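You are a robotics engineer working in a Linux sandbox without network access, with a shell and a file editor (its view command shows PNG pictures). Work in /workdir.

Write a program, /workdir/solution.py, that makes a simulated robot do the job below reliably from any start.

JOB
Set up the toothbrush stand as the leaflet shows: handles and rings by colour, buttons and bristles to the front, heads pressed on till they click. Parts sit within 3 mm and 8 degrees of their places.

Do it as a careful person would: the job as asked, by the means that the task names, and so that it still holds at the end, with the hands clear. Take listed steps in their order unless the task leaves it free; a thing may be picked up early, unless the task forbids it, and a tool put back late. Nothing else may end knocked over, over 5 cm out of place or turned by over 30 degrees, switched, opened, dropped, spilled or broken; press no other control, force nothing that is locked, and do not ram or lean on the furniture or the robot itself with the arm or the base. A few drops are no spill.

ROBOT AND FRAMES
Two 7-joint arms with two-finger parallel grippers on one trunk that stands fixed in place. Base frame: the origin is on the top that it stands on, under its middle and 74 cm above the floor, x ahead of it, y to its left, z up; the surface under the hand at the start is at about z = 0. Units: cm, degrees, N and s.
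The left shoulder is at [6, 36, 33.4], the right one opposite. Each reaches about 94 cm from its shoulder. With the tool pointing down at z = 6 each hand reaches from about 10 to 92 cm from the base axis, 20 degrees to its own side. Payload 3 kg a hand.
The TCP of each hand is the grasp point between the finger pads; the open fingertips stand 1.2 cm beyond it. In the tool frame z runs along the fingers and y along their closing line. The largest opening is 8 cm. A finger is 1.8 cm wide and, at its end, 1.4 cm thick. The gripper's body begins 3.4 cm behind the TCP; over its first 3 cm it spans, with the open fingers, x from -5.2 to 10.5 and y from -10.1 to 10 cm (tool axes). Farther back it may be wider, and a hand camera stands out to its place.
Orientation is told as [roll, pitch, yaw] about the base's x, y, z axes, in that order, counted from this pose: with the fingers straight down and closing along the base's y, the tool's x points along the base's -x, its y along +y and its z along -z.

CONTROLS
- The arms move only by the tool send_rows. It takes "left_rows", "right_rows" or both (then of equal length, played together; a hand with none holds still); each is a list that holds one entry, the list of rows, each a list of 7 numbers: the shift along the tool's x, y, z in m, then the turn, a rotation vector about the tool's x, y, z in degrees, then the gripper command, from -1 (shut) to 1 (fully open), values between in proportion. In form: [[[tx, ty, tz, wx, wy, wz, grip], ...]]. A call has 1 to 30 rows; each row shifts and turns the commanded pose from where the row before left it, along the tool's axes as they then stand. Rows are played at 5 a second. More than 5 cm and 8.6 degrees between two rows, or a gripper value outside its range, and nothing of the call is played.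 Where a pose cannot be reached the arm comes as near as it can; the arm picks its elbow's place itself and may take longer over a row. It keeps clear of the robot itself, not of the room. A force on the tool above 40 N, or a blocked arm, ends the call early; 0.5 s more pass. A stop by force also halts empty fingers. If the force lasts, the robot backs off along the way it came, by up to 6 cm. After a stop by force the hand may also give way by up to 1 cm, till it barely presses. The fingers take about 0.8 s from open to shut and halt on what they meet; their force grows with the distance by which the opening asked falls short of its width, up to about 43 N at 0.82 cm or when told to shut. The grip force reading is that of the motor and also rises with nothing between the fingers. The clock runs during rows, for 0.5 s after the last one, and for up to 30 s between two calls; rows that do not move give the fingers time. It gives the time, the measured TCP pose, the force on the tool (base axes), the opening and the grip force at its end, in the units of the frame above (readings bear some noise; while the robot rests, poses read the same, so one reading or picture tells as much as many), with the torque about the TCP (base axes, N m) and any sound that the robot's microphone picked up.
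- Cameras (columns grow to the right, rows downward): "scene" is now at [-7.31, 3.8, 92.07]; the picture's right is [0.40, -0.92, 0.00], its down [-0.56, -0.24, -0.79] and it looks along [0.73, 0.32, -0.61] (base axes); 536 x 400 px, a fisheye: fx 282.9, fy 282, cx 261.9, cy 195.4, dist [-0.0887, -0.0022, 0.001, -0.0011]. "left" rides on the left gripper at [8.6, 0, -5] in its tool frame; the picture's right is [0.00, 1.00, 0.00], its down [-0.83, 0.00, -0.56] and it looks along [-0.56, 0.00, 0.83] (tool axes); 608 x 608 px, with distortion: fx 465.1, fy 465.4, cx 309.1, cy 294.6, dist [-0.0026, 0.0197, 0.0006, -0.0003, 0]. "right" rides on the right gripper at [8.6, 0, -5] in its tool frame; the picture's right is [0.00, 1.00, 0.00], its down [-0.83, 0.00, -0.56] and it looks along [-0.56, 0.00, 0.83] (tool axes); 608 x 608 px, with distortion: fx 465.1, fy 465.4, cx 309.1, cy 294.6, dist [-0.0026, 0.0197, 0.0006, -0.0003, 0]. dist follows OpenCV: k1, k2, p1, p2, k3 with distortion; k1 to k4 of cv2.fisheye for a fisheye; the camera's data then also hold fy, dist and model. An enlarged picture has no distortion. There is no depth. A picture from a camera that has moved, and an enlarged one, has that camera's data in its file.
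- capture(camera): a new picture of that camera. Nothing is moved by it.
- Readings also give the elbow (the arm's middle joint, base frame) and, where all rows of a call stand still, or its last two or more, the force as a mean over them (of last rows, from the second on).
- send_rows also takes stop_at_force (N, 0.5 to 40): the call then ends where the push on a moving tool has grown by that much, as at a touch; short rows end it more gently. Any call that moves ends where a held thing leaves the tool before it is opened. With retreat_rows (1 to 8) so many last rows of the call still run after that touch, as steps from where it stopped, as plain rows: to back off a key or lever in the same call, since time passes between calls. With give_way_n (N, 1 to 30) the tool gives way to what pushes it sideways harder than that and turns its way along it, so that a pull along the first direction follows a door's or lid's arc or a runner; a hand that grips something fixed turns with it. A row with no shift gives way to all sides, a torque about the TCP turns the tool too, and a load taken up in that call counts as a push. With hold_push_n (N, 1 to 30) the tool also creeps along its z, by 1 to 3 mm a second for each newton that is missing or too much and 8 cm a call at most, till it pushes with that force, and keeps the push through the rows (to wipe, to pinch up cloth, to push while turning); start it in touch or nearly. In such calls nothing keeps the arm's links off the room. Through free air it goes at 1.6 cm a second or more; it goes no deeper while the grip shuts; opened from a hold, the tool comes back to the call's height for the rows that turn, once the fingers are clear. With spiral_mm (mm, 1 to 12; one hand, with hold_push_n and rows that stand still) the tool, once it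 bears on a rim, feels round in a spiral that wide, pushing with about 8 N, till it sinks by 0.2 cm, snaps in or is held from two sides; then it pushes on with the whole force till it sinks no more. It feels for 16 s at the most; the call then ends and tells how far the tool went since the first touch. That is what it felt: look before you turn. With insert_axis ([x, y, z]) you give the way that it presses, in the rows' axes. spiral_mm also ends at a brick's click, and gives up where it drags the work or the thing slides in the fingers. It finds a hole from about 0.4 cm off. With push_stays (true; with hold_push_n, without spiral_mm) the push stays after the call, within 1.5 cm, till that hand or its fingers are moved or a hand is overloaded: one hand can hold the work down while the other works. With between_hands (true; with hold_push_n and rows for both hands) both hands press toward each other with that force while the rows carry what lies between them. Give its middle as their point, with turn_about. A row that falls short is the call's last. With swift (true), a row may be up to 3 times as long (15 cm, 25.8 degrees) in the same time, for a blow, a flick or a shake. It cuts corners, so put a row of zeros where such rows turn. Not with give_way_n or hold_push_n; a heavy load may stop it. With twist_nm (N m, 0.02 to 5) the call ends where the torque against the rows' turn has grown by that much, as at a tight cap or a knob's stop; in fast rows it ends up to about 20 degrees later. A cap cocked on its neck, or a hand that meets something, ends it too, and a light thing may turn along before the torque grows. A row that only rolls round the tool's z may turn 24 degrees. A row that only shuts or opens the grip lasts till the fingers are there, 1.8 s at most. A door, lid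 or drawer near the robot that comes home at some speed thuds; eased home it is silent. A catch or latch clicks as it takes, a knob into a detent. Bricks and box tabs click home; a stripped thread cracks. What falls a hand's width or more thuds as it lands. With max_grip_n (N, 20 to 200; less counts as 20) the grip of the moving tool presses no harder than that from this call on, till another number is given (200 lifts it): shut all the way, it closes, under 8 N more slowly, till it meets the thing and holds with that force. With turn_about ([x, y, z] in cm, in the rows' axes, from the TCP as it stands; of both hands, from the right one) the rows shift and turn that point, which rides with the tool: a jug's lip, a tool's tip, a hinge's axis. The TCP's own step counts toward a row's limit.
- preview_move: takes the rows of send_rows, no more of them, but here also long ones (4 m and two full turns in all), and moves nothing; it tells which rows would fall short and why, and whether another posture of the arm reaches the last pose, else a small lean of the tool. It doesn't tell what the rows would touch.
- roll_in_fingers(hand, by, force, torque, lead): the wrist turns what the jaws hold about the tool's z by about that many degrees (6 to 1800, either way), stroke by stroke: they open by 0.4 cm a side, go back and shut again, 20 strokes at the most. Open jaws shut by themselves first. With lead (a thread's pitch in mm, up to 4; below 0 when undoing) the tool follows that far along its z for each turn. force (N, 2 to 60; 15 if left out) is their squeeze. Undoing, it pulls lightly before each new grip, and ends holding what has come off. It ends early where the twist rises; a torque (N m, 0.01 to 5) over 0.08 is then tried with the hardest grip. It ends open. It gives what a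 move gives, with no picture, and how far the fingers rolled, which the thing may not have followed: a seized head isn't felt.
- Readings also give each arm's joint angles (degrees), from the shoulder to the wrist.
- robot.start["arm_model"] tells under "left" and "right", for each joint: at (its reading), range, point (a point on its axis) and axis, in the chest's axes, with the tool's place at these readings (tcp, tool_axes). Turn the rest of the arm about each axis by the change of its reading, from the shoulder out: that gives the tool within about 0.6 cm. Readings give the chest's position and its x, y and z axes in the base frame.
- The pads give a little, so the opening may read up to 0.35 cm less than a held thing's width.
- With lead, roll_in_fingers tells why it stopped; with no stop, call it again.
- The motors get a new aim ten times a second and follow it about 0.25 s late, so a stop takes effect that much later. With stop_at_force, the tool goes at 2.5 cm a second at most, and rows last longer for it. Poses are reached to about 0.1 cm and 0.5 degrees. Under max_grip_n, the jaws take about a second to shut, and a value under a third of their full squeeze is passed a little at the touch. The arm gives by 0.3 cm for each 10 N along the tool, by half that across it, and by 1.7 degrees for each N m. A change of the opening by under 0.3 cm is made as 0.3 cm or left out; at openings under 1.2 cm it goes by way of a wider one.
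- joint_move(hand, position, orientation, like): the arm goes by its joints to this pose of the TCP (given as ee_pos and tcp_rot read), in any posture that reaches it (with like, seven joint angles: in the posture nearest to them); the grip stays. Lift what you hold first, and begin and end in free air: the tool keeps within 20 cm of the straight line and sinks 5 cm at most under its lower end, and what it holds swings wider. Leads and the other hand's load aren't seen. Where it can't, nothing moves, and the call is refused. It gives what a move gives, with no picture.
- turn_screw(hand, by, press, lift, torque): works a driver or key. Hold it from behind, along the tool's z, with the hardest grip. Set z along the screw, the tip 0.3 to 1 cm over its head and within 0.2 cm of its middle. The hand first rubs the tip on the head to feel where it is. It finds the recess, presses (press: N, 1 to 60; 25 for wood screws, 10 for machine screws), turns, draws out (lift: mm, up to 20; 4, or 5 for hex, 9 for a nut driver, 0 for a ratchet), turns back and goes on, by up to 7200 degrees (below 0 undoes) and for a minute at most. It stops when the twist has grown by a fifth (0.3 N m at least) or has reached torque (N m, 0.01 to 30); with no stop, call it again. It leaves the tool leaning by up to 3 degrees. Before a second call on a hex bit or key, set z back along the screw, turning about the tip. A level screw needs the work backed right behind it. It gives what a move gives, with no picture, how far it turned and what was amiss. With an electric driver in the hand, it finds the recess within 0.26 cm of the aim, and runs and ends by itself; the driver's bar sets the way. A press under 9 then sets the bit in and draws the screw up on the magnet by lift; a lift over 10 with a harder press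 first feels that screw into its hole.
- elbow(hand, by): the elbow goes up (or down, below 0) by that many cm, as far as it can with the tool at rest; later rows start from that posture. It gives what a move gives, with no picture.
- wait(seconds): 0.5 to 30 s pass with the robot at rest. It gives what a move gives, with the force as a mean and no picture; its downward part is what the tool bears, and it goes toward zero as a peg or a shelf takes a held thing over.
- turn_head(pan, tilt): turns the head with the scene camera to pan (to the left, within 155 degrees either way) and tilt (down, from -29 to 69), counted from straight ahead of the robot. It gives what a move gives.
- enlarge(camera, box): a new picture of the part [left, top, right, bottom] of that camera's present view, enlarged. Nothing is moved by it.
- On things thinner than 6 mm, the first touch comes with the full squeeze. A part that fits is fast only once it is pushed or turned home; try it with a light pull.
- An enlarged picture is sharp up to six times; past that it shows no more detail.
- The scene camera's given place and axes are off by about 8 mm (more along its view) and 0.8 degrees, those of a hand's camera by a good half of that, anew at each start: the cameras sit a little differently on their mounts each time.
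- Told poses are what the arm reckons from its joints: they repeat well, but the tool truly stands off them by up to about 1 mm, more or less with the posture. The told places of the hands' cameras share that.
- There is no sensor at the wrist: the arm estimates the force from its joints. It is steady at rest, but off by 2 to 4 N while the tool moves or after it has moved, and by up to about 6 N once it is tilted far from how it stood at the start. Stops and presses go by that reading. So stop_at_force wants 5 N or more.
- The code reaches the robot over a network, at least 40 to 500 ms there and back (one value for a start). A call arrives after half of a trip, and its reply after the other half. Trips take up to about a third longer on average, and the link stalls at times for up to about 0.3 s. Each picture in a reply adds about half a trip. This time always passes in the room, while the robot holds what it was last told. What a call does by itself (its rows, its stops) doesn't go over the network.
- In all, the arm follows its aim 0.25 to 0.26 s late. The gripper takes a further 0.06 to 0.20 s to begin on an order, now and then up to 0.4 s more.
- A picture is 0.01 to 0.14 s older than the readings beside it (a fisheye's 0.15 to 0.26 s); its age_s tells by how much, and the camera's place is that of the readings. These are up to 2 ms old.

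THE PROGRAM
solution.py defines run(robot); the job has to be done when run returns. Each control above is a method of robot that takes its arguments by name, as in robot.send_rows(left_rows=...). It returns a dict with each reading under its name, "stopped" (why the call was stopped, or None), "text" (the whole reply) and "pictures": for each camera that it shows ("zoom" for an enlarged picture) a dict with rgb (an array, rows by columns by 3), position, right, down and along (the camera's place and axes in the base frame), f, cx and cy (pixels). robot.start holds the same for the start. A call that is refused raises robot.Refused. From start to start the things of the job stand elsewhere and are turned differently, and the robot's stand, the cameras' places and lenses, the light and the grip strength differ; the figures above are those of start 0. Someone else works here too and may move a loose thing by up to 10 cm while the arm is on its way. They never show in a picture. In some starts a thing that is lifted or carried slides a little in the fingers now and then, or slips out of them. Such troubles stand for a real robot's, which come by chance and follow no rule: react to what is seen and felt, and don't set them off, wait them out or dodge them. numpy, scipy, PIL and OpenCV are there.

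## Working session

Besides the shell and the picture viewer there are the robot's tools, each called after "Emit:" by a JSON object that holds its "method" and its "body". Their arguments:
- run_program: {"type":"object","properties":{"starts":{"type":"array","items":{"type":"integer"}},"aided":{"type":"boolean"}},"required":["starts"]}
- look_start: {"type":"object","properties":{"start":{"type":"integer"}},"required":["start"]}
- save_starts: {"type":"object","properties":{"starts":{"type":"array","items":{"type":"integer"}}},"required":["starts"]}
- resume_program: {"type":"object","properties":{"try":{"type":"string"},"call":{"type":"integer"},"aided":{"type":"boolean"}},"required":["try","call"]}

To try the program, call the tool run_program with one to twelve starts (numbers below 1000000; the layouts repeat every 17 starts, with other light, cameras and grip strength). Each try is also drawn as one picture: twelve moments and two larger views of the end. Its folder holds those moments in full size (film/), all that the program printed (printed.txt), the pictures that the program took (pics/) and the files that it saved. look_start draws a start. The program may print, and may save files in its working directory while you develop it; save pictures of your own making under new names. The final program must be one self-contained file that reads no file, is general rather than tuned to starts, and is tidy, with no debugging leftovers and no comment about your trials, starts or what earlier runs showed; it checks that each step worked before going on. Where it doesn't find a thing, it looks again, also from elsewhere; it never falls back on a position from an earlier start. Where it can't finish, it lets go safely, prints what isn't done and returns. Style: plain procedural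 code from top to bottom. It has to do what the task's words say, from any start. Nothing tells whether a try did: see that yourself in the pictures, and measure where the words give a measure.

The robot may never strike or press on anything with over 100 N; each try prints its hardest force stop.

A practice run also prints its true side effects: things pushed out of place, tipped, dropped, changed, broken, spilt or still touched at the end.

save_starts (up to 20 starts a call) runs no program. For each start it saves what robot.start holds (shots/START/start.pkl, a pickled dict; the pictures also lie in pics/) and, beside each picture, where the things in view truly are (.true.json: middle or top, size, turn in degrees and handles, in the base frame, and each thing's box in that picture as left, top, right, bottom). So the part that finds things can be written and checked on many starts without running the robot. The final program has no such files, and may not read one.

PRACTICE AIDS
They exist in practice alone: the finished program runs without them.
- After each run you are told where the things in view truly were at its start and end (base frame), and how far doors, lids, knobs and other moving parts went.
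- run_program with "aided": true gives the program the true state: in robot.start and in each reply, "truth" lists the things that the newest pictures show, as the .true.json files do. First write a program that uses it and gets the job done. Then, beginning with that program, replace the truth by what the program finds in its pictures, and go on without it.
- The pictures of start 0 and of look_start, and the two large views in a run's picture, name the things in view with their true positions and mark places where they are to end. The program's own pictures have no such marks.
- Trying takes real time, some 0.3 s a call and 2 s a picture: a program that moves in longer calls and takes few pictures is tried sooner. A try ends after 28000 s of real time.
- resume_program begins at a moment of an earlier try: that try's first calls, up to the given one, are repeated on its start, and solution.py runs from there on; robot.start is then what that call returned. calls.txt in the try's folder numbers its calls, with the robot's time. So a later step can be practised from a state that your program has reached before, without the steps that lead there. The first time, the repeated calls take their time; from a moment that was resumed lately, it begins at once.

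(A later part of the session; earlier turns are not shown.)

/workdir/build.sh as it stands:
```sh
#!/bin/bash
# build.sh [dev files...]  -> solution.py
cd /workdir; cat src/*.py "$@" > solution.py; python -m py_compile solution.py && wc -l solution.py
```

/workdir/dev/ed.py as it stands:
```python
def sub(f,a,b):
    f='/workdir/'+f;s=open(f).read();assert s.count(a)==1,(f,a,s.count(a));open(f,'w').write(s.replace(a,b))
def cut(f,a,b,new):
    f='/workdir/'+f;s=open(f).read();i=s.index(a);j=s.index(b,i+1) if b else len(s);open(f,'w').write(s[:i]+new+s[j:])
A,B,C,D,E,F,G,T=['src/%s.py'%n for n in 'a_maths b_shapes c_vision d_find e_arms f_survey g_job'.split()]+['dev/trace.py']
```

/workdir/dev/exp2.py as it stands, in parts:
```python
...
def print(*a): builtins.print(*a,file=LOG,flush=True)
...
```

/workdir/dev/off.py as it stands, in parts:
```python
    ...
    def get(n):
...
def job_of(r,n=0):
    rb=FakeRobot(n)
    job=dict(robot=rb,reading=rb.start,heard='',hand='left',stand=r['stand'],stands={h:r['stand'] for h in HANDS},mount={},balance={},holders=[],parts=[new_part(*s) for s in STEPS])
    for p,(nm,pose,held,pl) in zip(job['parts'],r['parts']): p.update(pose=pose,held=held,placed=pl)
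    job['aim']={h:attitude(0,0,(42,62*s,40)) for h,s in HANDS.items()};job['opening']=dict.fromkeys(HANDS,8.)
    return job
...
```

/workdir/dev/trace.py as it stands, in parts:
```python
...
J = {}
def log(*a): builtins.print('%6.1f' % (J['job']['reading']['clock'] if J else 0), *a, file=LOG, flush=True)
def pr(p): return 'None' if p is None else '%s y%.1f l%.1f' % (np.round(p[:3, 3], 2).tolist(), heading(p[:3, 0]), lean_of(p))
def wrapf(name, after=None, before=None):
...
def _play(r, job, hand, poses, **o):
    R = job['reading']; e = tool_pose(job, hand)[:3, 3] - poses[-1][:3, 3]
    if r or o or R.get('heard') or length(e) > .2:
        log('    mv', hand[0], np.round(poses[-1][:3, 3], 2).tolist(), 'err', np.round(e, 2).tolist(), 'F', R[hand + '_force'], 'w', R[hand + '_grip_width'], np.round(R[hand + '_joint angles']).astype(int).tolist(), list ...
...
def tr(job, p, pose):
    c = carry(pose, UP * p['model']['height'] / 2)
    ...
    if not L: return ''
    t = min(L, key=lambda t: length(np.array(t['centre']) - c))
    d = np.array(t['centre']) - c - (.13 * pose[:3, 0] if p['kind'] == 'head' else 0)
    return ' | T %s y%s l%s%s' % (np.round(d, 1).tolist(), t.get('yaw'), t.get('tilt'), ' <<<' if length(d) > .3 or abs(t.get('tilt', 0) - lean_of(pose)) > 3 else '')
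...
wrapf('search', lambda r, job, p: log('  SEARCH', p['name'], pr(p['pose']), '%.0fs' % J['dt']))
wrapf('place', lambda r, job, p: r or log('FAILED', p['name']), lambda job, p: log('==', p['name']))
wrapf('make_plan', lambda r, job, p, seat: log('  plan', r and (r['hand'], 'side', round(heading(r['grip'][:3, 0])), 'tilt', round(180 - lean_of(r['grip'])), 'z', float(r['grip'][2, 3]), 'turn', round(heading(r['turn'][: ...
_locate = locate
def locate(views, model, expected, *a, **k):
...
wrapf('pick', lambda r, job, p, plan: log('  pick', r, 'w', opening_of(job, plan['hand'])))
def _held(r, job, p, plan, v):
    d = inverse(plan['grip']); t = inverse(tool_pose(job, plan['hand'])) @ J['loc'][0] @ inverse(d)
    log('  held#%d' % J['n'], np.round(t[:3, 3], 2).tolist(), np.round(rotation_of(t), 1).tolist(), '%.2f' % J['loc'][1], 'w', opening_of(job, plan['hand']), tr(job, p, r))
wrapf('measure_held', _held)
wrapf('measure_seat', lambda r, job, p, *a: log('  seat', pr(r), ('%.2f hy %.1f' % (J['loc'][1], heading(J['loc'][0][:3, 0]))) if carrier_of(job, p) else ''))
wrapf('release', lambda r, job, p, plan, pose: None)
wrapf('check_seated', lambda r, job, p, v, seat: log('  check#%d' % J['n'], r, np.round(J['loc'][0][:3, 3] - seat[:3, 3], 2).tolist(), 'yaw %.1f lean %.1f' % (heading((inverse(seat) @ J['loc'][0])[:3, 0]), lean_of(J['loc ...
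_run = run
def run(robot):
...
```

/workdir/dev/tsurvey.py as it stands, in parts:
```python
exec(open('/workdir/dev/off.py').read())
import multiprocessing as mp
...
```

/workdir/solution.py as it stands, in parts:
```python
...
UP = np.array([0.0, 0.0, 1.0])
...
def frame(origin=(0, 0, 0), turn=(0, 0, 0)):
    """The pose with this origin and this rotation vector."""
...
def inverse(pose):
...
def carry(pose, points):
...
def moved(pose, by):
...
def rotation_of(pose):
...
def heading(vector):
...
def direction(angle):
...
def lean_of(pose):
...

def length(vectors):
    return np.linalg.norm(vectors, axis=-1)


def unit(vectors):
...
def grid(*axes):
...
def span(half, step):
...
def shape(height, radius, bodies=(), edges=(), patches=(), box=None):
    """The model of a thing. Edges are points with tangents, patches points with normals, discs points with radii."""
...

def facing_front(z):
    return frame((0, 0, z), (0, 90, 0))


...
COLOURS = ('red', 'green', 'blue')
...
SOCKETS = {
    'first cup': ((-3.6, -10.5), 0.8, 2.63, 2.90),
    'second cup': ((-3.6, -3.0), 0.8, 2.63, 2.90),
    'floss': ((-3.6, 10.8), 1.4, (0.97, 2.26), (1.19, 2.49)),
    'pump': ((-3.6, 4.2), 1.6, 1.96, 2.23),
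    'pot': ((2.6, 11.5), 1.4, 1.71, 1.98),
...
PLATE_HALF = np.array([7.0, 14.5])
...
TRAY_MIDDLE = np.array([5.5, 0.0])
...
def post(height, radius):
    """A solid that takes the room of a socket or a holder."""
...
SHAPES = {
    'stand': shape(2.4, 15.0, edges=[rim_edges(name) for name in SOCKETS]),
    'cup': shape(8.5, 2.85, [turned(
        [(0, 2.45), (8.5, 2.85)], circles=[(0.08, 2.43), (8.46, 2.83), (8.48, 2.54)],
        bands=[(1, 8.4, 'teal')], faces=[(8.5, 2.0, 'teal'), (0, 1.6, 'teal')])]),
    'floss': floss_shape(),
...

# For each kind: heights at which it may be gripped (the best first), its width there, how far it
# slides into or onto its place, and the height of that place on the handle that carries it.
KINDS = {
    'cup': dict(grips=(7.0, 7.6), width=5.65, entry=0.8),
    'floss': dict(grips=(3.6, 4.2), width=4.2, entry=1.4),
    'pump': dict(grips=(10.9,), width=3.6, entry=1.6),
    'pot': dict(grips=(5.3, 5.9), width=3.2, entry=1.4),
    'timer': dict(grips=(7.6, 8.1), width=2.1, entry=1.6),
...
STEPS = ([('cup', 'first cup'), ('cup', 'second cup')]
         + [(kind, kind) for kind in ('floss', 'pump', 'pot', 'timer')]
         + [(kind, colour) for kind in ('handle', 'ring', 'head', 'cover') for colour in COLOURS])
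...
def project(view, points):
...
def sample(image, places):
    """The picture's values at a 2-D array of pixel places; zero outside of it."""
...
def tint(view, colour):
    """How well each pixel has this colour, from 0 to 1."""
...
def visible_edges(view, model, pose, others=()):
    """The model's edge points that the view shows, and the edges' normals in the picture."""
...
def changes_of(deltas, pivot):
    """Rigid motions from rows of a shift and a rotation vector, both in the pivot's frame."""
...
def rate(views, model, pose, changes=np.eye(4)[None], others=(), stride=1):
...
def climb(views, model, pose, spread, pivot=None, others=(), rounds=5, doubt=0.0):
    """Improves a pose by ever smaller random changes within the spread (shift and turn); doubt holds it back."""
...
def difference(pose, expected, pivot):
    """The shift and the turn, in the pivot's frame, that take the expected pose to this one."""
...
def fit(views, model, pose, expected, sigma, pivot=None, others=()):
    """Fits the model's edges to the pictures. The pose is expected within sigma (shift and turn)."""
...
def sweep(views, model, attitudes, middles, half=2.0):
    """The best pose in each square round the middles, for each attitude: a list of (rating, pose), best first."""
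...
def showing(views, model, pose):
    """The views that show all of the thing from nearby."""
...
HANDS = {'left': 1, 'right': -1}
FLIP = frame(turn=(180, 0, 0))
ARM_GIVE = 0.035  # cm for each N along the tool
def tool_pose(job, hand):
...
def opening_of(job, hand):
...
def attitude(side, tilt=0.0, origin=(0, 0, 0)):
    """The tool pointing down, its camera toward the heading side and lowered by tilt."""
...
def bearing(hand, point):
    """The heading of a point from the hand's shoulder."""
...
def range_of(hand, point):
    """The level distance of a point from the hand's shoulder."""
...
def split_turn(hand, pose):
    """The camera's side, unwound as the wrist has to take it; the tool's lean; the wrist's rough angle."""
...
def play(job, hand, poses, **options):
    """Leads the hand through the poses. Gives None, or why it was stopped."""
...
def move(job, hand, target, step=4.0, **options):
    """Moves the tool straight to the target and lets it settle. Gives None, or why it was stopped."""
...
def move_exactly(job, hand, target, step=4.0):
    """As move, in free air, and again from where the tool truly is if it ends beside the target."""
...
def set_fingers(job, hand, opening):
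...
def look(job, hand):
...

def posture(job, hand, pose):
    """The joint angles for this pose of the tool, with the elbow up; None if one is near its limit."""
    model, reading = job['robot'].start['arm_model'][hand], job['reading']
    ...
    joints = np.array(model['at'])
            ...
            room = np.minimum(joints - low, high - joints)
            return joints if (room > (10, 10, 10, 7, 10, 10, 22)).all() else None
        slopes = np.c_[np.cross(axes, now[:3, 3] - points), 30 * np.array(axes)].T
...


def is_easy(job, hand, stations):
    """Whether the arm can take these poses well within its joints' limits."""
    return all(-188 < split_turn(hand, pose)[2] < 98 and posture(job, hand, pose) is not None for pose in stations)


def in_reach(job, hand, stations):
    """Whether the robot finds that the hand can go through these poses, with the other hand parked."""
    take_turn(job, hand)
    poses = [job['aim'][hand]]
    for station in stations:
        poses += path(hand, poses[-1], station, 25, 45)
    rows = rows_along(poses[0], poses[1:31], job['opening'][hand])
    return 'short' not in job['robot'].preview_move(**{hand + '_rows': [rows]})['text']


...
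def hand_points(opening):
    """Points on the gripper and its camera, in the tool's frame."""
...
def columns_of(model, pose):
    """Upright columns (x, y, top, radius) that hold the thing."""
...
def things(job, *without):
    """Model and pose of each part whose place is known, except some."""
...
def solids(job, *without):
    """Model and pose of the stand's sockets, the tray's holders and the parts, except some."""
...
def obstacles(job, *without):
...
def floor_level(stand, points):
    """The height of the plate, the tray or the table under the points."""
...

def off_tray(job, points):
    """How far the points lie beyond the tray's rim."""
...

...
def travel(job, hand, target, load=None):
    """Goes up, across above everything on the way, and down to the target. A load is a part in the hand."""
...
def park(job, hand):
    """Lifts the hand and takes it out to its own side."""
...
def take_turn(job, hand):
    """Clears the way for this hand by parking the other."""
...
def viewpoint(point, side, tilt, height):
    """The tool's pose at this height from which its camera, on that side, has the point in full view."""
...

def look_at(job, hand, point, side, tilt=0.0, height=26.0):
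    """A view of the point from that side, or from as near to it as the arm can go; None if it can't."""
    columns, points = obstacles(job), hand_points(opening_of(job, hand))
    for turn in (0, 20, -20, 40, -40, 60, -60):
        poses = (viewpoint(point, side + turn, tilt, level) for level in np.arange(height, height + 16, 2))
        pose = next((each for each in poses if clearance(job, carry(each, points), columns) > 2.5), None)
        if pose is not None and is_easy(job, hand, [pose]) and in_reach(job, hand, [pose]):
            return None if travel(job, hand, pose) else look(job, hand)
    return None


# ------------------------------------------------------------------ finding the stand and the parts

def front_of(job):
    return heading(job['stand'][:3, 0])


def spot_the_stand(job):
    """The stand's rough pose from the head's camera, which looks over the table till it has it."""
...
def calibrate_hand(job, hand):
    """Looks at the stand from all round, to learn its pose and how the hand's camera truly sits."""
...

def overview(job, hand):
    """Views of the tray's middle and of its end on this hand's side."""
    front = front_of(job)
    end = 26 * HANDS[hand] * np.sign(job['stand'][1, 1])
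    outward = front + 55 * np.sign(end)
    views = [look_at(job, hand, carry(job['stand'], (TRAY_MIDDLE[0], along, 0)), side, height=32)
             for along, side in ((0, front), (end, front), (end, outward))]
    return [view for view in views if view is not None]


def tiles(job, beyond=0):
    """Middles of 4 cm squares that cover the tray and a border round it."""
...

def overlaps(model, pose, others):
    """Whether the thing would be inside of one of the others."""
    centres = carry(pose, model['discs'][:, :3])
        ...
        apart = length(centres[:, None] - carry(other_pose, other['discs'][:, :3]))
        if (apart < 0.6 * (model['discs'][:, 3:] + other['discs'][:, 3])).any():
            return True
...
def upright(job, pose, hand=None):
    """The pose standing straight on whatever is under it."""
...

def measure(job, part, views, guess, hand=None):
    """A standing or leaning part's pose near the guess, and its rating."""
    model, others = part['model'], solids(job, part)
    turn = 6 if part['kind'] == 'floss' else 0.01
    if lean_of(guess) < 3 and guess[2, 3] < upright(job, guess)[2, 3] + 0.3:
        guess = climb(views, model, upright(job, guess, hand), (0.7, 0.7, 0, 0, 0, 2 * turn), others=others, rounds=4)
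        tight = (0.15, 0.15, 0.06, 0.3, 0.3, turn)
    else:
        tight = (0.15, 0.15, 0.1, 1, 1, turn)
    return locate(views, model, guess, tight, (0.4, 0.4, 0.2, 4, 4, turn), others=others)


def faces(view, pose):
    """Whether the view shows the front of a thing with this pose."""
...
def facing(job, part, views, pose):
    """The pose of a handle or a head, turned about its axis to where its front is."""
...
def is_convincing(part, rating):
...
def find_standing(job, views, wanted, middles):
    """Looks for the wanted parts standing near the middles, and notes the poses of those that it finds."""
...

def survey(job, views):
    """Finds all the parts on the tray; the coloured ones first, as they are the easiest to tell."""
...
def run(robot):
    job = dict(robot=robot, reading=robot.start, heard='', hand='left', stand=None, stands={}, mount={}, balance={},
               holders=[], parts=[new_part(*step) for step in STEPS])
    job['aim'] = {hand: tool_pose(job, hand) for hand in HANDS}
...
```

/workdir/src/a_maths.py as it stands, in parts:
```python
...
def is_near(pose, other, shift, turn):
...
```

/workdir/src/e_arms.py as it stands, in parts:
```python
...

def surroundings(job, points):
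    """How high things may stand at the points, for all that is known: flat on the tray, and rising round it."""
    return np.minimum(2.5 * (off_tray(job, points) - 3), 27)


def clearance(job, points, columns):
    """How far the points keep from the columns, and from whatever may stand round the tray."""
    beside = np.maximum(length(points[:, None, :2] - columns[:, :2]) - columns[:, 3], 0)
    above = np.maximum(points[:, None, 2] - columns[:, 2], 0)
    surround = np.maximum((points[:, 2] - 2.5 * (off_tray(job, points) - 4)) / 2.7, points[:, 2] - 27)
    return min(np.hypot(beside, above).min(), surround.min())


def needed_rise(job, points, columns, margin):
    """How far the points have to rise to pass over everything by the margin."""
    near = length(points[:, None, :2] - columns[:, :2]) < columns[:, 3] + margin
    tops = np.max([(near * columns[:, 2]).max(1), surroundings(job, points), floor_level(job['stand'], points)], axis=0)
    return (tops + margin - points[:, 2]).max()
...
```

```bash
cd /workdir && cat > src/g_job.py <<'EOF'
# ------------------------------------------------------------------ choosing a grip

def carrier_of(job, part):
    """The handle that a ring, a head or a cover goes onto; None for the other parts."""
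    if 'seat' not in KINDS[part['kind']]:
        return None
    return next(each for each in job['parts'] if each['kind'] == 'handle' and each['socket'] == part['socket'])


def placed_under(job, part):
    return [each for each in job['parts'] if each['socket'] == part['socket'] and each['placed']]


def seat_of(job, part, stand):
    """The part's pose in its place."""
    handle = carrier_of(job, part)
    if handle is None:
        return stand @ frame((*SOCKETS[part['socket']][0], 0))
    seat = handle['pose'] @ frame(UP * KINDS[part['kind']]['seat'])
    return seat @ frame(turn=UP * (front_of(job) - heading(seat[:3, 0])))


def grip_width(part, side):
    return 1.6 if part['kind'] == 'floss' and side % 180 else KINDS[part['kind']]['width']


def raised(tool, pose, by):
    """The tool's pose, drawn back along the axis of a standing part or up from a fallen one."""
    return moved(tool, by * (UP if is_fallen(pose) else pose[:3, 2]))


def over(part, grip, pose):
    """The tool's pose with the fingertips just above the part, where its camera sees all of it."""
    tool = pose @ grip
    return raised(tool, pose, columns_of(part['model'], pose)[:, 2].max() - tool[2, 3] + 2.9)


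def crowding(job, tool, pose, opening, columns):
    """The cost of how near the hand comes to things as it comes in to a part with this pose."""
    points = hand_points(opening)
    if ground_clearance(job, carry(tool, points)) < -0.3:
        return np.inf
    room = min(clearance(job, carry(raised(tool, pose, rise), points), columns) for rise in (0, 2, 4))
    return np.inf if room < 0.25 else 3 * max(1.2 - room, 0)


def can_reach(job, hand, tool, known):
    """Whether the hand can take this pose and rise from it. The answers are kept in known."""
    key = hand, tool.round(3).tobytes()
    if key not in known:
        stations = [moved(tool, 11 * UP), tool]
        known[key] = is_easy(job, hand, stations) and in_reach(job, hand, stations)
    return known[key]


def ranked(job, part, options):
    """Plans for either hand from (cost, plan), best first; grips that have failed come later."""
    plans = []
    for cost, plan in options:
        for hand, sign in HANDS.items():
            failures = sum(hand == old['hand'] and is_near(plan['grip'], old['grip'], 0.3, 20) for old in part['failed'])
            crossing = -sign * part['pose'][1, 3] / 25 + 0.5 * (hand != job['hand'])
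            plans.append((cost + crossing + 2 * failures, dict(plan, hand=hand)))
    return [plan for cost, plan in sorted(plans, key=lambda each: each[0]) if cost < np.inf]


def turn_cost(kind, turn):
    """The cost of setting a part down turned from its front."""
    if turn % (180 if kind == 'floss' else 360) == 0 or kind in ('cup', 'timer', 'ring', 'cover'):
        return 0
    return 4 if kind in ('pump', 'pot') else np.inf


def standing_grips(job, part, seat):
    """Ways to take a standing part to its seat: the grip in the part's frame, its width and the turn on the seat."""
    kind, options = part['kind'], []
    around_part, around_seat = obstacles(job, part), obstacles(job, part, *placed_under(job, part))
    sides = range(-180, 180, 90 if kind == 'floss' else 15)
    askew = 1 / 30 if kind in ('handle', 'head') else 1 / 90
    for rank, height in enumerate(KINDS[kind]['grips']):
        for tilt in (0,) if kind == 'ring' else (0, 15, 25, 35):
            grips = {side: attitude(side, tilt, UP * height) for side in sides}
            take, leave = ({side: abs(side) * askew + crowding(job, pose @ grips[side], pose,
                                                               grip_width(part, side) + spare, columns)
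                            for side in sides}
                           for pose, spare, columns in ((part['pose'], 2, around_part), (seat, 1.2, around_seat)))
            costs = ((a, b, take[a] + leave[b] + turn_cost(kind, b - a)) for a in sides for b in sides)
            options += [(cost + 0.6 * rank + tilt / 10,
                         dict(grip=grips[a], width=grip_width(part, a), turn=frame(turn=UP * (b - a)), spot=None))
                        for a, b, cost in costs if cost < np.inf]
    return ranked(job, part, options)


def fallen_grips(job, part):
    """Ways to take a fallen part across its axis, with the fingertips just clear of the floor."""
    pose, model, options = part['pose'], part['model'], []
    upper = heading(pose[2, :2])
    if part['kind'] == 'floss':
        upper = 90 * round(upper / 90)
    width, columns = grip_width(part, upper), obstacles(job, part)
    heights = KINDS[part['kind']]['grips']
    for height in (heights[0] - 0.4, *heights):
        for side, sign in ((upper, 1), (upper + 180, -1)):
            for tilt in range(30, 95, 5):
                tool = pose @ attitude(side, sign * tilt, UP * height)
                lift = max(0.1 - ground_clearance(job, carry(tool, hand_points(width + 2))), 0)
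                grip = inverse(pose) @ moved(tool, UP * lift)
                depth = carry(inverse(grip), model['discs'][:, :3])[:, 2] - model['discs'][:, 3] * np.sin(np.radians(tilt))
                if lift < 1.1 and depth.min() > -3.1:
                    cost = crowding(job, pose @ grip, pose, width + 2, columns) + 2 * lift + abs(tilt - 45) / 15
                    options.append((cost + (sign < 0), dict(grip=grip, width=width)))
    return ranked(job, part, options)


def free_spots(job, part, near):
    """Places on the tray with room round them; the best ones first."""
    spots, columns = tiles(job), obstacles(job, part)
    off_plate = (abs(carry(inverse(job['stand']), spots)[:, :2]) - PLATE_HALF).max(1)
    room = np.minimum((length(spots[:, None, :2] - columns[:, :2]) - columns[:, 3]).min(1), off_plate + 1)
    costs = np.maximum(8 - room, 0) + length(spots - near) / 15
    usable = (room > part['model']['radius'] + 2) & (off_tray(job, spots) < -part['model']['radius'] - 1)
    return spots[usable][np.argsort(costs[usable])][:12]


def find_spot(job, part, plan, near, lying, known):
    """A free pose, standing or lying, in which the hand can leave the part with this grip; or None."""
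    hand, grip, columns = plan['hand'], plan['grip'], obstacles(job, part)
    rest = resting(part['model'], lying * 90, heading(-grip[:2, 2]))
    for spot in free_spots(job, part, near):
        for wrist in (-150, -120, -180, -90, -60, -30, 0, 30, 60, 90):
            side = bearing(hand, spot) + 180 + HANDS[hand] * wrist
            pose = frame(spot, UP * (side - split_turn(hand, rest @ grip)[0])) @ rest
            if (crowding(job, pose @ grip, pose, plan['width'] + 1.2, columns) < 1
                    and ground_clearance(job, carry(pose @ grip, hand_points(plan['width']))) > (0 if lying else 0.3)
                    and not overlaps(part['model'], pose, solids(job, part), 1.5)
                    and can_reach(job, hand, pose @ grip, known)):
                return pose
    return None


def make_plan(job, part):
    """The best hand and grip for the part; None if there is none.

    A standing part goes to its seat. A fallen one is stood on a free spot, or else laid there for a better grip.
    """
    pose, known = part['pose'], {}
    if not is_fallen(pose):
        seat = seat_of(job, part, job['stand'])
        return next((plan for plan in standing_grips(job, part, seat)
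                     if all(can_reach(job, plan['hand'], end @ plan['grip'], known)
                            for end in (pose, seat @ plan['turn']))), None)
    plans = [plan for plan in fallen_grips(job, part) if is_easy(job, plan['hand'], [pose @ plan['grip']])]
    for lying in (False, True):
        for plan in plans:
            spot = find_spot(job, part, plan, pose[:3, 3], lying, known)
            if spot is not None and can_reach(job, plan['hand'], pose @ plan['grip'], known):
                return dict(plan, spot=spot)
    return None


# ------------------------------------------------------------------ moving one part

# Shifts along the tool's x and y with which a part is tried in its place, one after the other.
FEELING = ((0, 0), (0, 0), (0.2, 0), (-0.2, 0), (0, 0.2), (0, -0.2), (0.4, 0), (-0.4, 0))


def holds(job, plan):
    return opening_of(job, plan['hand']) > 0.45 * plan['width']


def back_off(job, hand):
    move(job, hand, moved(job['aim'][hand], 6 * UP), 1.5)


def pick(job, part, plan):
    """Looks at the part from just above, grips it and lifts it. Tells whether it is in the hand."""
    hand, planned = plan['hand'], part['pose']
    set_fingers(job, hand, plan['width'] + 2)
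    for _ in range(3):
        before = part['pose']
        if travel(job, hand, over(part, plan['grip'], before)):
            part['failed'].append(plan)
            back_off(job, hand)
            return False
        views = [look(job, hand)]
        pose, rating = measure(job, part, views, before, hand)
        if not is_convincing(part, rating):
            lose(part, before)
            return False
        pose = part['pose'] = pose if is_fallen(pose) else facing(job, part, views, pose)
        if not is_near(pose, planned, 1.5, 12):
            return False
        if is_near(pose, before, 0.5, 12):
            break
    move_exactly(job, hand, over(part, plan['grip'], pose))
    blocked = move(job, hand, pose @ plan['grip'], 0.5, stop_at_force=8)
    blocked = blocked and not is_near(tool_pose(job, hand), pose @ plan['grip'], 0.4, 3)
    rating = locate([look(job, hand)], part['model'], pose, (0.1, 0.1, 0.05, 0.3, 0.3, 0.01),
                    (0.2, 0.2, 0.1, 1, 1, 0.01), pose, solids(job, part))[1]
    if not blocked and rating > 0.25:
        set_fingers(job, hand, 0)
        if abs(opening_of(job, hand) + 0.08 - plan['width']) < 0.5:
            part['held'] = inverse(plan['grip'])
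            if not move(job, hand, raised(job['aim'][hand], pose, 3.2), 0.8) and holds(job, plan):
                part.update(pose=None, placed=False)
                return True
        set_fingers(job, hand, plan['width'] + 2)
    part['failed'].append(plan)
    move(job, hand, raised(job['aim'][hand], pose, 7), 1.5)
    lose(part, pose)
    return False


def measure_held(job, part, plan, view, doubt):
    """Notes how the part sits in the fingers; they centre it, but it may have slid down or swung between them."""
    tool, model = tool_pose(job, plan['hand']), part['model']
    expected, turn = tool @ part['held'], 1.0 if part['kind'] == 'floss' else 0.01
    spreads = (0.06, 0.08, 0.06, 1.0, 0.4, turn), (0.15, 0.1, 0.5, 1.2, 2.5, turn)
    pose, rating = locate([view], model, expected, *spreads, tool, doubt=doubt)
    if rating < 0.2:
        swings = changes_of(grid([0], [0], np.arange(0, 2, 0.2), [0], span(100, 2), [0]), tool)
        expected = swings[np.argmax([rate([view], model, swing @ expected, stride=2)[0] for swing in swings])] @ expected
        pose, rating = locate([view], model, expected, *spreads, tool, doubt=doubt)
        rating -= 0.2
    if rating > 0.25 and difference(pose, expected, tool)[2] > -0.3:
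        part['held'] = inverse(tool) @ pose


def measure_seat(job, part, hand, view):
    """The seat's pose as this view shows it."""
    handle, stand, below = carrier_of(job, part), job['stands'][hand], placed_under(job, part)
    held = [(part['model'], tool_pose(job, hand) @ part['held'])]
    if handle is None:
        stand = fit([view], SHAPES['stand'], stand, stand, (0.1, 0.1, 0.06, 0.05, 0.05, 0.1),
                    seat_of(job, part, stand), things(job) + held)
    else:
        stack = [dict(body, pose=frame(UP * KINDS[each['kind']].get('seat', 0)) @ body['pose'])
                 for each in below for body in each['model']['bodies']]
        pose, rating = locate([view], shape(20, 1.35, stack), seat_of(job, handle, stand),
                              (0.1, 0.1, 0.05, 0.3, 0.3, 0.01), (0.15, 0.15, 0.08, 2, 2, 0.01),
                              others=solids(job, *below) + held)
        if rating > 0.35:
            handle['pose'] = pose
    return seat_of(job, part, stand)


def line_up(job, part, plan, height, doubt=0.02):
    """Holds the part at this height over its seat or spot, lined up by eye. Gives the pose to go to, or None."""
    hand, goal = plan['hand'], plan['spot']
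    if goal is None:
        goal = seat_of(job, part, job['stands'][hand]) @ plan['turn']
    for _ in range(5):
        hover, aim = raised(goal @ inverse(part['held']), goal, height), job['aim'][hand]
        there = is_near(moved(aim, UP * (hover[2, 3] - aim[2, 3])), hover, 2, 12)
        stopped = move_exactly(job, hand, hover, 1.5) if there else travel(job, hand, hover, part)
        if not holds(job, plan):
            return None
        if stopped:
            continue
        view = look(job, hand)
        measure_held(job, part, plan, view, doubt)
        if not is_near(inverse(part['held']), plan['grip'], 2, 12):
            return None
        if plan['spot'] is None:
            goal = measure_seat(job, part, hand, view) @ plan['turn']
        if is_near(raised(goal @ inverse(part['held']), goal, height), hover, 0.35, 2.5):
            return goal
    return None


def press_home(job, hand):
    """Pushes a head down till it clicks."""
    for force in (27, 30):
        if play(job, hand, [job['aim'][hand]] * 14, hold_push_n=force):
            return False
        pressed = tool_pose(job, hand)
        job['aim'][hand] = moved(pressed, -ARM_GIVE * force * UP)
        move(job, hand, pressed, 0.4)
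        if 'snap' in job['heard'] or 'click' in job['heard']:
            return True
    return False


def insert(job, part, plan):
    """Lowers the held part into its place, feeling round where it catches. Gives its pose once it is home."""
    hand, kind = plan['hand'], part['kind']
    entry = KINDS[kind]['entry']
    past_bristles = 0.25 * direction(front_of(job)) * (kind == 'cover')
    for tries, shift in enumerate(FEELING):
        seat = line_up(job, part, plan, entry + 2.1, 0.005 if tries else 0.02)
        if seat is None:
            return None
        target = seat @ inverse(part['held'])
        target = moved(target, target[:3, :2] @ shift * (1, 1, 0))
        if move_exactly(job, hand, moved(raised(target, seat, entry + 1.0), past_bristles), 1.0):
            continue
        job['heard'] = ''
        move(job, hand, raised(target, seat, -0.05), 0.35, stop_at_force=7)
        gap = tool_pose(job, hand)[2, 3] - target[2, 3]
        if not holds(job, plan):
            return None
        if gap < 1.4 and press_home(job, hand) if kind == 'head' else gap < np.clip(entry - 1, 0.3, 2.5):
            return seat
        move(job, hand, raised(job['aim'][hand], seat, entry + 1 - gap), 0.6)
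    return None


def release(job, part, plan, pose):
    """Lets go of the part and rises to where the camera sees all of it."""
    hand = plan['hand']
    set_fingers(job, hand, plan['width'] + 1.2)
    if not is_near(tool_pose(job, hand), job['aim'][hand], 0.2, 1):
        job['aim'][hand] = tool_pose(job, hand)
    move(job, hand, over(part, inverse(pose) @ job['aim'][hand], pose), 1.2)
    part.update(pose=pose, held=None)


def set_down(job, part, plan):
    """Leaves the held part on a free spot of the tray, from where it can be taken anew."""
    hand = plan['hand']
    for lying in (False, False, True):
        if plan['spot'] is None:
            plan['grip'] = inverse(part['held'])
            plan['spot'] = find_spot(job, part, plan, job['aim'][hand][:3, 3], lying, {})
        spot = None if plan['spot'] is None else line_up(job, part, plan, 2.5)
        if spot is not None:
            move(job, hand, moved(spot @ inverse(part['held']), -0.8 * UP), 0.2, stop_at_force=5)
            release(job, part, plan, spot)
        if part['held'] is None or not holds(job, plan):
            return
        plan['spot'] = None
    move(job, hand, moved(job['aim'][hand], -UP * job['aim'][hand][2, 3]), 0.35, stop_at_force=6)


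def check_seated(job, part, hand, seat):
    """Measures the part at its place, and notes whether it sits there as it should."""
    views, kind = [look(job, hand)], part['kind']
    if kind == 'handle' and not faces(views[0], seat):
        views += look_from(job, hand, carry(seat, 7 * UP), [front_of(job)], 22)
    turn = 3 if kind == 'floss' else 0.01
    pose, rating = locate(views, part['model'], seat, (0.12, 0.12, 0.06, 0.4, 0.4, turn), (0.3, 0.3, 0.5, 3, 3, turn),
                          others=solids(job, part))
    if rating < 0.25:
        lose(part, seat)
        return
    pose = facing(job, part, views, pose)
    miss = inverse(seat) @ pose
    askew = kind == 'handle' and abs(heading(miss[:3, 0])) > 4
    part.update(pose=pose, placed=kind == 'head' or (length(miss[:3, 3]) < 0.35 and lean_of(miss) < 5 and not askew))


def place(job, part):
    """One try at getting a part into its place, or at standing it up. Tells whether it is worth another."""
    if part['pose'] is None and not search(job, part):
        return False
    plan = make_plan(job, part)
    if plan is None:
        return False
    hand = job['hand'] = plan['hand']
    if not pick(job, part, plan):
        return True
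    seat = insert(job, part, plan) if plan['spot'] is None else None
    if seat is not None:
        release(job, part, plan, seat)
        check_seated(job, part, hand, seat)
    elif holds(job, plan):
        set_down(job, part, plan)
    if part['held'] is not None:
        lose(part, tool_pose(job, hand))
        set_fingers(job, hand, plan['width'] + 2)
        back_off(job, hand)
    return True


# ------------------------------------------------------------------ the job

def new_part(kind, socket):
    name = socket + ' ' + kind if socket in COLOURS else socket
    return dict(name=name, kind=kind, socket=socket, model=SHAPES.get(name, SHAPES.get(kind)),
                pose=None, held=None, near=None, placed=False, failed=[], tries=0)


def find_everything(job):
    """Finds the stand, measures both hands' cameras on it and finds the parts. Tells whether the stand was found."""
    job['stand'], views = spot_the_stand(job), []
    for hand in ('right', 'left'):
        if job['stand'] is None or not calibrate_hand(job, hand):
            return False
        views += overview(job, hand)
    job['stand'][:3, 3] = np.mean([stand[:3, 3] for stand in job['stands'].values()], axis=0)
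    survey(job, views)
    return True


def set_up(job):
    """Works through the leaflet's steps, always at the first that isn't done, and ends with a look at the whole."""
    while True:
        if all(part['placed'] for part in job['parts']):
            sides = front_of(job) + np.array([-35, 35, 180])
            recheck(job, look_from(job, job['hand'], moved(job['stand'], 8 * UP)[:3, 3], sides, 32))
        part = next((each for each in job['parts'] if not each['placed']), None)
        if part is None or part['tries'] == 14 or not place(job, part):
            return
        part['tries'] += 1


def run(robot):
    job = dict(robot=robot, reading=robot.start, heard='', hand='left', stand=None, stands={}, mount={}, balance={},
               holders=[], parts=[new_part(*step) for step in STEPS])
    job['aim'] = {hand: tool_pose(job, hand) for hand in HANDS}
    job['opening'] = dict.fromkeys(HANDS, 8.0)
    for hand in HANDS:
        park(job, hand)
    if find_everything(job):
        set_up(job)
    else:
        print('The stand could not be found and measured.')
    for hand in HANDS:
        park(job, hand)
    undone = [part['name'] for part in job['parts'] if not part['placed']]
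    print('Not done: ' + ', '.join(undone) if undone else 'The stand is set up.')


EOF
cat > /tmp/e3.py <<'EOF'
exec(open('/workdir/dev/ed.py').read())
sub(A,'''def length(vectors):''','''def is_fallen(pose):
    return lean_of(pose) > 35


def length(vectors):''')
# pegs
sub(B,'''# For each kind: heights''','''# Height and radius of the rings and pegs that hold parts on the tray.
HOLDERS = {'handle': (1.3, 1.85), 'pump': (1.3, 2.3), 'timer': (1.0, 1.55),
           'ring': (0.7, 0.4), 'head': (1.2, 0.2), 'cover': (0.7, 1.15)}

# For each kind: heights''')
sub(B,'''def facing_front(z):''','''def resting(model, lean, upper=0.0):
    """The model's pose on the floor under its middle, leaning toward -x with its side at the heading upper on top."""
    pose = frame(turn=(0, -lean, 0)) @ frame(-UP * model['height'] / 2, -UP * upper)
    if model['box'] is not None:
        lowest = carry(pose, (grid((-1, 1), (-1, 1), (-1, 1)) + UP) * model['box'])[:, 2]
    else:
        lowest = carry(pose, model['discs'][:, :3])[:, 2] - model['discs'][:, 3] * np.sin(np.radians(lean))
    return moved(pose, -UP * lowest.min())


def facing_front(z):''')
# arms
sub(E,'''"""The joint angles for this pose of the tool, with the elbow up; None if one is near its limit."""''','''"""Where the wrist is at this pose of the tool, with the elbow up; None if a joint is near its limit."""''')
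sub(E,"return joints if (room > (10, 10, 10, 7, 10, 10, 22)).all() else None","return points[5] if (room > (10, 10, 10, 7, 10, 10, 22)).all() else None")
sub(E,"def posture(job","def wrist_place(job")
cut(E,'def is_easy(job','def in_reach(job','''def is_easy(job, hand, stations):
    """Whether the arm can take these poses well within its joints' limits, with its wrist clear of things."""
    for pose in stations:
        wrist = wrist_place(job, hand, pose) if -188 < split_turn(hand, pose)[2] < 98 else None
        if wrist is None:
            return False
        if lean_of(pose @ FLIP) > 37 and needed_rise(job, wrist[None], obstacles(job), 8) > 0:
            return False
    return True


''')
sub(E,'''def off_tray(job, points):''','''def ground_clearance(job, points):
    return (points[:, 2] - floor_level(job['stand'], points)).min()


def off_tray(job, points):''')
cut(E,'def surroundings(job','def needed_rise(job','''def surroundings(job, points):
    """How high unknown things may stand at the points: they rise round the tray and round parts that rolled off it."""
    away = off_tray(job, points)
    for place in job['strays']:
        away = np.minimum(away, length(points[:, :2] - place[:2]) - 10)
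    return np.minimum(2.5 * (away - 4), 27)


def clearance(job, points, columns):
    """How far the points keep from the columns, and from whatever may stand round the tray."""
    beside = np.maximum(length(points[:, None, :2] - columns[:, :2]) - columns[:, 3], 0)
    above = np.maximum(points[:, None, 2] - columns[:, 2], 0)
    surround = np.maximum((points[:, 2] - surroundings(job, points)) / 2.7, points[:, 2] - 27)
    return min(np.hypot(beside, above).min(), surround.min())


''')
sub(G,"holders=[], parts=","holders=[], strays=[], parts=")
cut(E,"def look_at(job",None,'''def look_at(job, hand, point, side, tilt=0.0, height=26.0):
    """A view of the point from that side, or from as near to it as the arm can go; None if it can't."""
    columns, points = obstacles(job), hand_points(opening_of(job, hand))
    for turn in (0, 20, -20, 40, -40, 60, -60):
        poses = (viewpoint(point, side + turn, tilt, level) for level in np.arange(height, height + 16, 2))
        pose = next((each for each in poses if clearance(job, carry(each, points), columns) > 2.5), None)
        if pose is not None and is_easy(job, hand, [pose]) and in_reach(job, hand, [pose]):
            return None if travel(job, hand, pose) else look(job, hand)
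    return None


def look_from(job, hand, point, sides, height):
    """Views of the point from those of these sides that the arm can get to."""
    views = [look_at(job, hand, point, side, height=height) for side in sides]
    return [view for view in views if view is not None]


''')
# survey
cut(F,"def overview(job","def tiles(job",'''def overview(job, hand):
    """Views of the tray's middle and of its end on this hand's side."""
    front, end = front_of(job), HANDS[hand] * np.sign(job['stand'][1, 1])
    return (look_from(job, hand, carry(job['stand'], (TRAY_MIDDLE[0], 0, 0)), [front], 32)
            + look_from(job, hand, carry(job['stand'], (TRAY_MIDDLE[0], 26 * end, 0)), [front, front + 55 * end], 32))


''')
sub(F,'''def overlaps(model, pose, others):
    """Whether the thing would be inside of one of the others."""''','''def overlaps(model, pose, others, share=0.6):
    """Whether the thing would be inside of one of the others, with their radii taken by this share."""''')
sub(F,"(apart < 0.6 * (model","(apart < share * (model")
cut(F,"def measure(job","def faces(view",'''def measure(job, part, views, guess, hand=None):
    """A part's pose near the guess, and its rating."""
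    model, others = part['model'], solids(job, part)
    turn = 6 if part['kind'] == 'floss' else 0.01
    if lean_of(guess) > 3 or guess[2, 3] > upright(job, guess)[2, 3] + 0.3:
        return locate(views, model, guess, (0.15, 0.15, 0.15, 1, 1, turn / 2), (0.4, 0.4, 0.4, 4, 4, turn),
                      guess @ frame(UP * model['height'] / 2), others)
    guess = climb(views, model, upright(job, guess, hand), (0.7, 0.7, 0, 0, 0, 2 * turn), others=others, rounds=4)
    return locate(views, model, guess, (0.15, 0.15, 0.06, 0.3, 0.3, turn), (0.4, 0.4, 0.2, 4, 4, turn), others=others)


''')
cut(F,"def survey(job",None,'''def tumbles(part, lean):
    """The poses about the origin in which a part may have come to rest with this lean."""
    uppers = (0, 90) if part['kind'] == 'floss' else (0,)
    step = 360 if part['kind'] == 'ring' and lean == 0 else 5 if lean > 80 else 12
    return [frame(turn=UP * angle) @ resting(part['model'], lean, upper) for upper in uppers for angle in range(0, 360, step)]


def find_fallen(job, views, part, middles, lean):
    """Looks for a part that lies or leans near the middles: roughly in each view alone, then in all together."""
    model, found = part['model'], []
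    middle = frame(UP * model['height'] / 2)
    box = grid(span(3, 0.5), span(3, 0.5), (1, 3, 6))
    for view in views:
        likely = [place for place in middles if not len(model['colours'])
                  or sample(tint(view, model['colours'][0]), project(view, place + box)[None]).max() > 0.5]
        tried = []
        for _, pose in sweep([view], model, tumbles(part, lean), likely):
            if any(is_near(pose @ middle, other @ middle, 1.2, 16) for other in tried) or overlaps(model, pose, things(job)):
                continue
            tried.append(pose)
            centre = (pose @ middle)[:3, 3]
            ray = unit(view['camera'][:3, 3] - centre)
            pivot = frame(centre, unit(np.cross(UP, ray)) * np.degrees(np.arccos(ray[2])))
            pose = climb(views, model, pose, (0.2, 0.2, 2.0, 14, 14, 3), pivot, solids(job), 8)
            found.append(measure(job, part, views, facing(job, part, views, pose)))
            if len(tried) == 10:
                break
    pose, rating = max((each for each in found if not overlaps(model, each[0], things(job))),
                       key=lambda each: each[1], default=(None, 0))
    if is_convincing(part, rating):
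        part['pose'] = pose


def lose(part, near):
    part.update(pose=None, held=None, placed=False, near=near)


def recheck(job, views):
    """Forgets the places of the parts that these views show to be gone."""
    for part in job['parts']:
        useful = [] if part['pose'] is None else showing(views, part['model'], part['pose'])
        others = solids(job, part)
        if sum(len(visible_edges(view, part['model'], part['pose'], others)[0]) for view in useful) > 80:
            if locate(useful, part['model'], part['pose'], (0.15, 0.15, 0.1, 0.5, 0.5, 0.01),
                      (0.2, 0.2, 0.1, 1, 1, 0.01), others=others)[1] < 0.25:
                lose(part, part['pose'])


def search(job, part):
    """Looks for a part that isn't where it was: round its last place first, then over the tray and round it."""
    places = [carry(job['stand'], (TRAY_MIDDLE[0], along, 0)) for along in (-27, -9, 9, 27)]
    if part['near'] is not None:
        places = [part['near'][:3, 3]] + sorted(places, key=lambda place: length(place - part['near'][:3, 3]))
    for place in places:
        point = np.r_[place[:2], job['stand'][2, 3]]
        hand = min(HANDS, key=lambda each: abs(range_of(each, point) - 50))
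        take_turn(job, hand)
        set_fingers(job, hand, 8)
        views = look_from(job, hand, point, bearing(hand, point) + 180 + HANDS[hand] * np.array([-160, -60, 45]), 27)
        middles = tiles(job, 16)
        middles = middles[length(middles - point) < 19]
        recheck(job, views)
        find_standing(job, views, [each for each in job['parts'] if each['pose'] is None], middles)
        for lean in (90, 60, 25):
            for each in job['parts']:
                if each['pose'] is None and (each is part or each['near'] is not None):
                    find_fallen(job, views, each, middles, lean)
        job['strays'] += [pose[:3, 3] for _, pose in things(job) if off_tray(job, pose[:3, 3]) > -3]
        if part['pose'] is not None:
            return True
    return False


def survey(job, views):
    """Finds all the parts on the tray; the coloured ones first, as they are the easiest to tell."""
    middles = tiles(job)
    wanted = sorted(job['parts'], key=lambda part: (not len(part['model']['colours']), part['kind'] == 'head'))
    find_standing(job, views, wanted, middles[middles[:, 2] < job['stand'][2, 3] - 0.5])
    for part in job['parts']:
        if part['pose'] is None:
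            search(job, part)
        if part['pose'] is not None and part['kind'] in HOLDERS:
            job['holders'].append((post(*HOLDERS[part['kind']]), upright(job, part['pose'])))


''')
sub(F,"    step = 360 if part['kind'] == 'ring' and lean == 0 else 5 if lean > 80 else 12\n","    step = 5 if lean > 80 else 12\n")
# tracer
sub(T,"wrapf('place', lambda r, job, p: r or log('FAILED', p['name']), lambda job, p: log('==', p['name']))","wrapf('place', lambda r, job, p: r or log('FAILED', p['name']), lambda job, p: log('==', p['name'], 'AGAIN' * (p['tries'] > 0)))")
sub(T,"wrapf('make_plan', lambda r, job, p, seat: log('  plan', r and (r['hand'], 'side', round(heading(r['grip'][:3, 0])), 'tilt', round(180 - lean_of(r['grip'])), 'z', float(r['grip'][2, 3]), 'turn', round(heading(r['turn'][:3, 0]))), '%.1fs' % J['dt']))",
"wrapf('make_plan', lambda r, job, p: log('  plan', r and (r['hand'], 'side', round(heading(r['grip'][:3, 0])), 'tilt', round(180 - lean_of(r['grip'])), 'at', np.round(r['grip'][:3, 3], 2).tolist(), ('turn', round(heading(r['turn'][:3, 0]))) if r['spot'] is None else ('spot', pr(r['spot']))), '%.1fs' % J['dt']))")
cut(T,"def _held(","wrapf('measure_held'","""def _held(r, job, p, plan, v, doubt):
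    d = inverse(plan['grip']); t = p['held'] @ inverse(d)
    log('  held#%d' % J['n'], np.round(t[:3, 3], 2).tolist(), np.round(rotation_of(t), 1).tolist(), '%.2f' % J['loc'][1], 'w', opening_of(job, plan['hand']), tr(job, p, tool_pose(job, plan['hand']) @ p['held']))
""")
cut(T,"wrapf('release'","_run = run","""wrapf('set_down', None, lambda job, p, plan: log('  SET DOWN', p['name']))
wrapf('lose', None, lambda p, near: log('  LOSE', p['name'], '%.2f' % J['loc'][1]))
wrapf('recheck', lambda r, job, v: log('  recheck #%d' % J['n'], len(v), 'views'))
wrapf('find_fallen', lambda r, job, v, p, m, lean: log('  fallen?', p['name'], lean, pr(p['pose']), '%.0fs' % J['dt'], '' if p['pose'] is None else tr(job, p, p['pose'])))
wrapf('check_seated', lambda r, job, p, hand, seat: log('  check#%d' % J['n'], p['placed'], np.round(J['loc'][0][:3, 3] - seat[:3, 3], 2).tolist(), 'yaw %.1f lean %.1f' % (heading((inverse(seat) @ (J['loc'][0] if p['pose'] is None else p['pose']))[:3, 0]), lean_of(J['loc'][0])), '%.2f' % J['loc'][1] + tr(job, p, J['loc'][0])))
""")
sub(T,"    d = np.array(t['centre']) - c -","    if p['kind'] == 'head' and length(np.array(t['centre']) - c) > 4: return ''\n    d = np.array(t['centre']) - c -")
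sub(T,"if r or o or R.get('heard') or length(e) > .2:","if r or o or R.get('heard') or length(e) > .4:")
sub('dev/off.py',"holders=[],parts=","holders=[(post(1.3 if a>1.3 else .7,a),q) for a,q in r.get('holders',[])],strays=[],parts=")
EOF
python /tmp/e3.py && ./build.sh dev/trace.py && python -m pyflakes solution.py 2>/dev/null | head; awk '/== green handle/{p=1} /== blue handle/{p=0} p' runs/016_start14/log.txt | cut -c1-170
```

```text
1657 solution.py
 381.4 == green handle
 381.4   plan ('left', 'side', 30, 'tilt', 0, 'z', 11.85, 'turn', 0) 2.4s
 390.1   look#45 [23.38, -7.17, 0.95] y-45.6 l0.1 0.61 | T [0.0, 0.1, -0.1] y45.0 l0
 390.1   front 0 -> [23.38, -7.18, 0.95] y-44.6 l0.1
 395.2     mv l [23.38, -7.2, 12.8] err [-0.05, -0.09, 0.0] F [0.6, -1.2, 0.5] w 4.66 [60, 8, 8, 144, -2, 28, -125] ['stop_at_force']  
 395.2   pre#46 [-0.02, -0.01, 0.01] 0.66
 399.3   pick True w 2.59
 407.0   held#47 [-0.0, 0.04, -0.04] [0.9, 0.4, -0.0] 0.71 w 2.59  | T [-0.0, -0.0, -0.1] y44.0 l1
 407.0   seat [39.44, -1.24, 2.43] y-45.4 l0.0 
 411.6     mv l [39.45, -1.21, 14.19] err [-0.01, 0.03, 0.09] F [0.8, -1.0, -0.7] w 2.59 [51, 10, -3, 138, 2, 32, -149] ['stop_at_force']  
 415.5   front 0 -> [39.47, -1.21, 2.45] y-45.3 l0.1
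 415.5   check#48 True [0.04, 0.03, 0.02] yaw 0.0 lean 0.1 0.64 | T [-0.1, 0.0, -0.1] y44.0 l0
```

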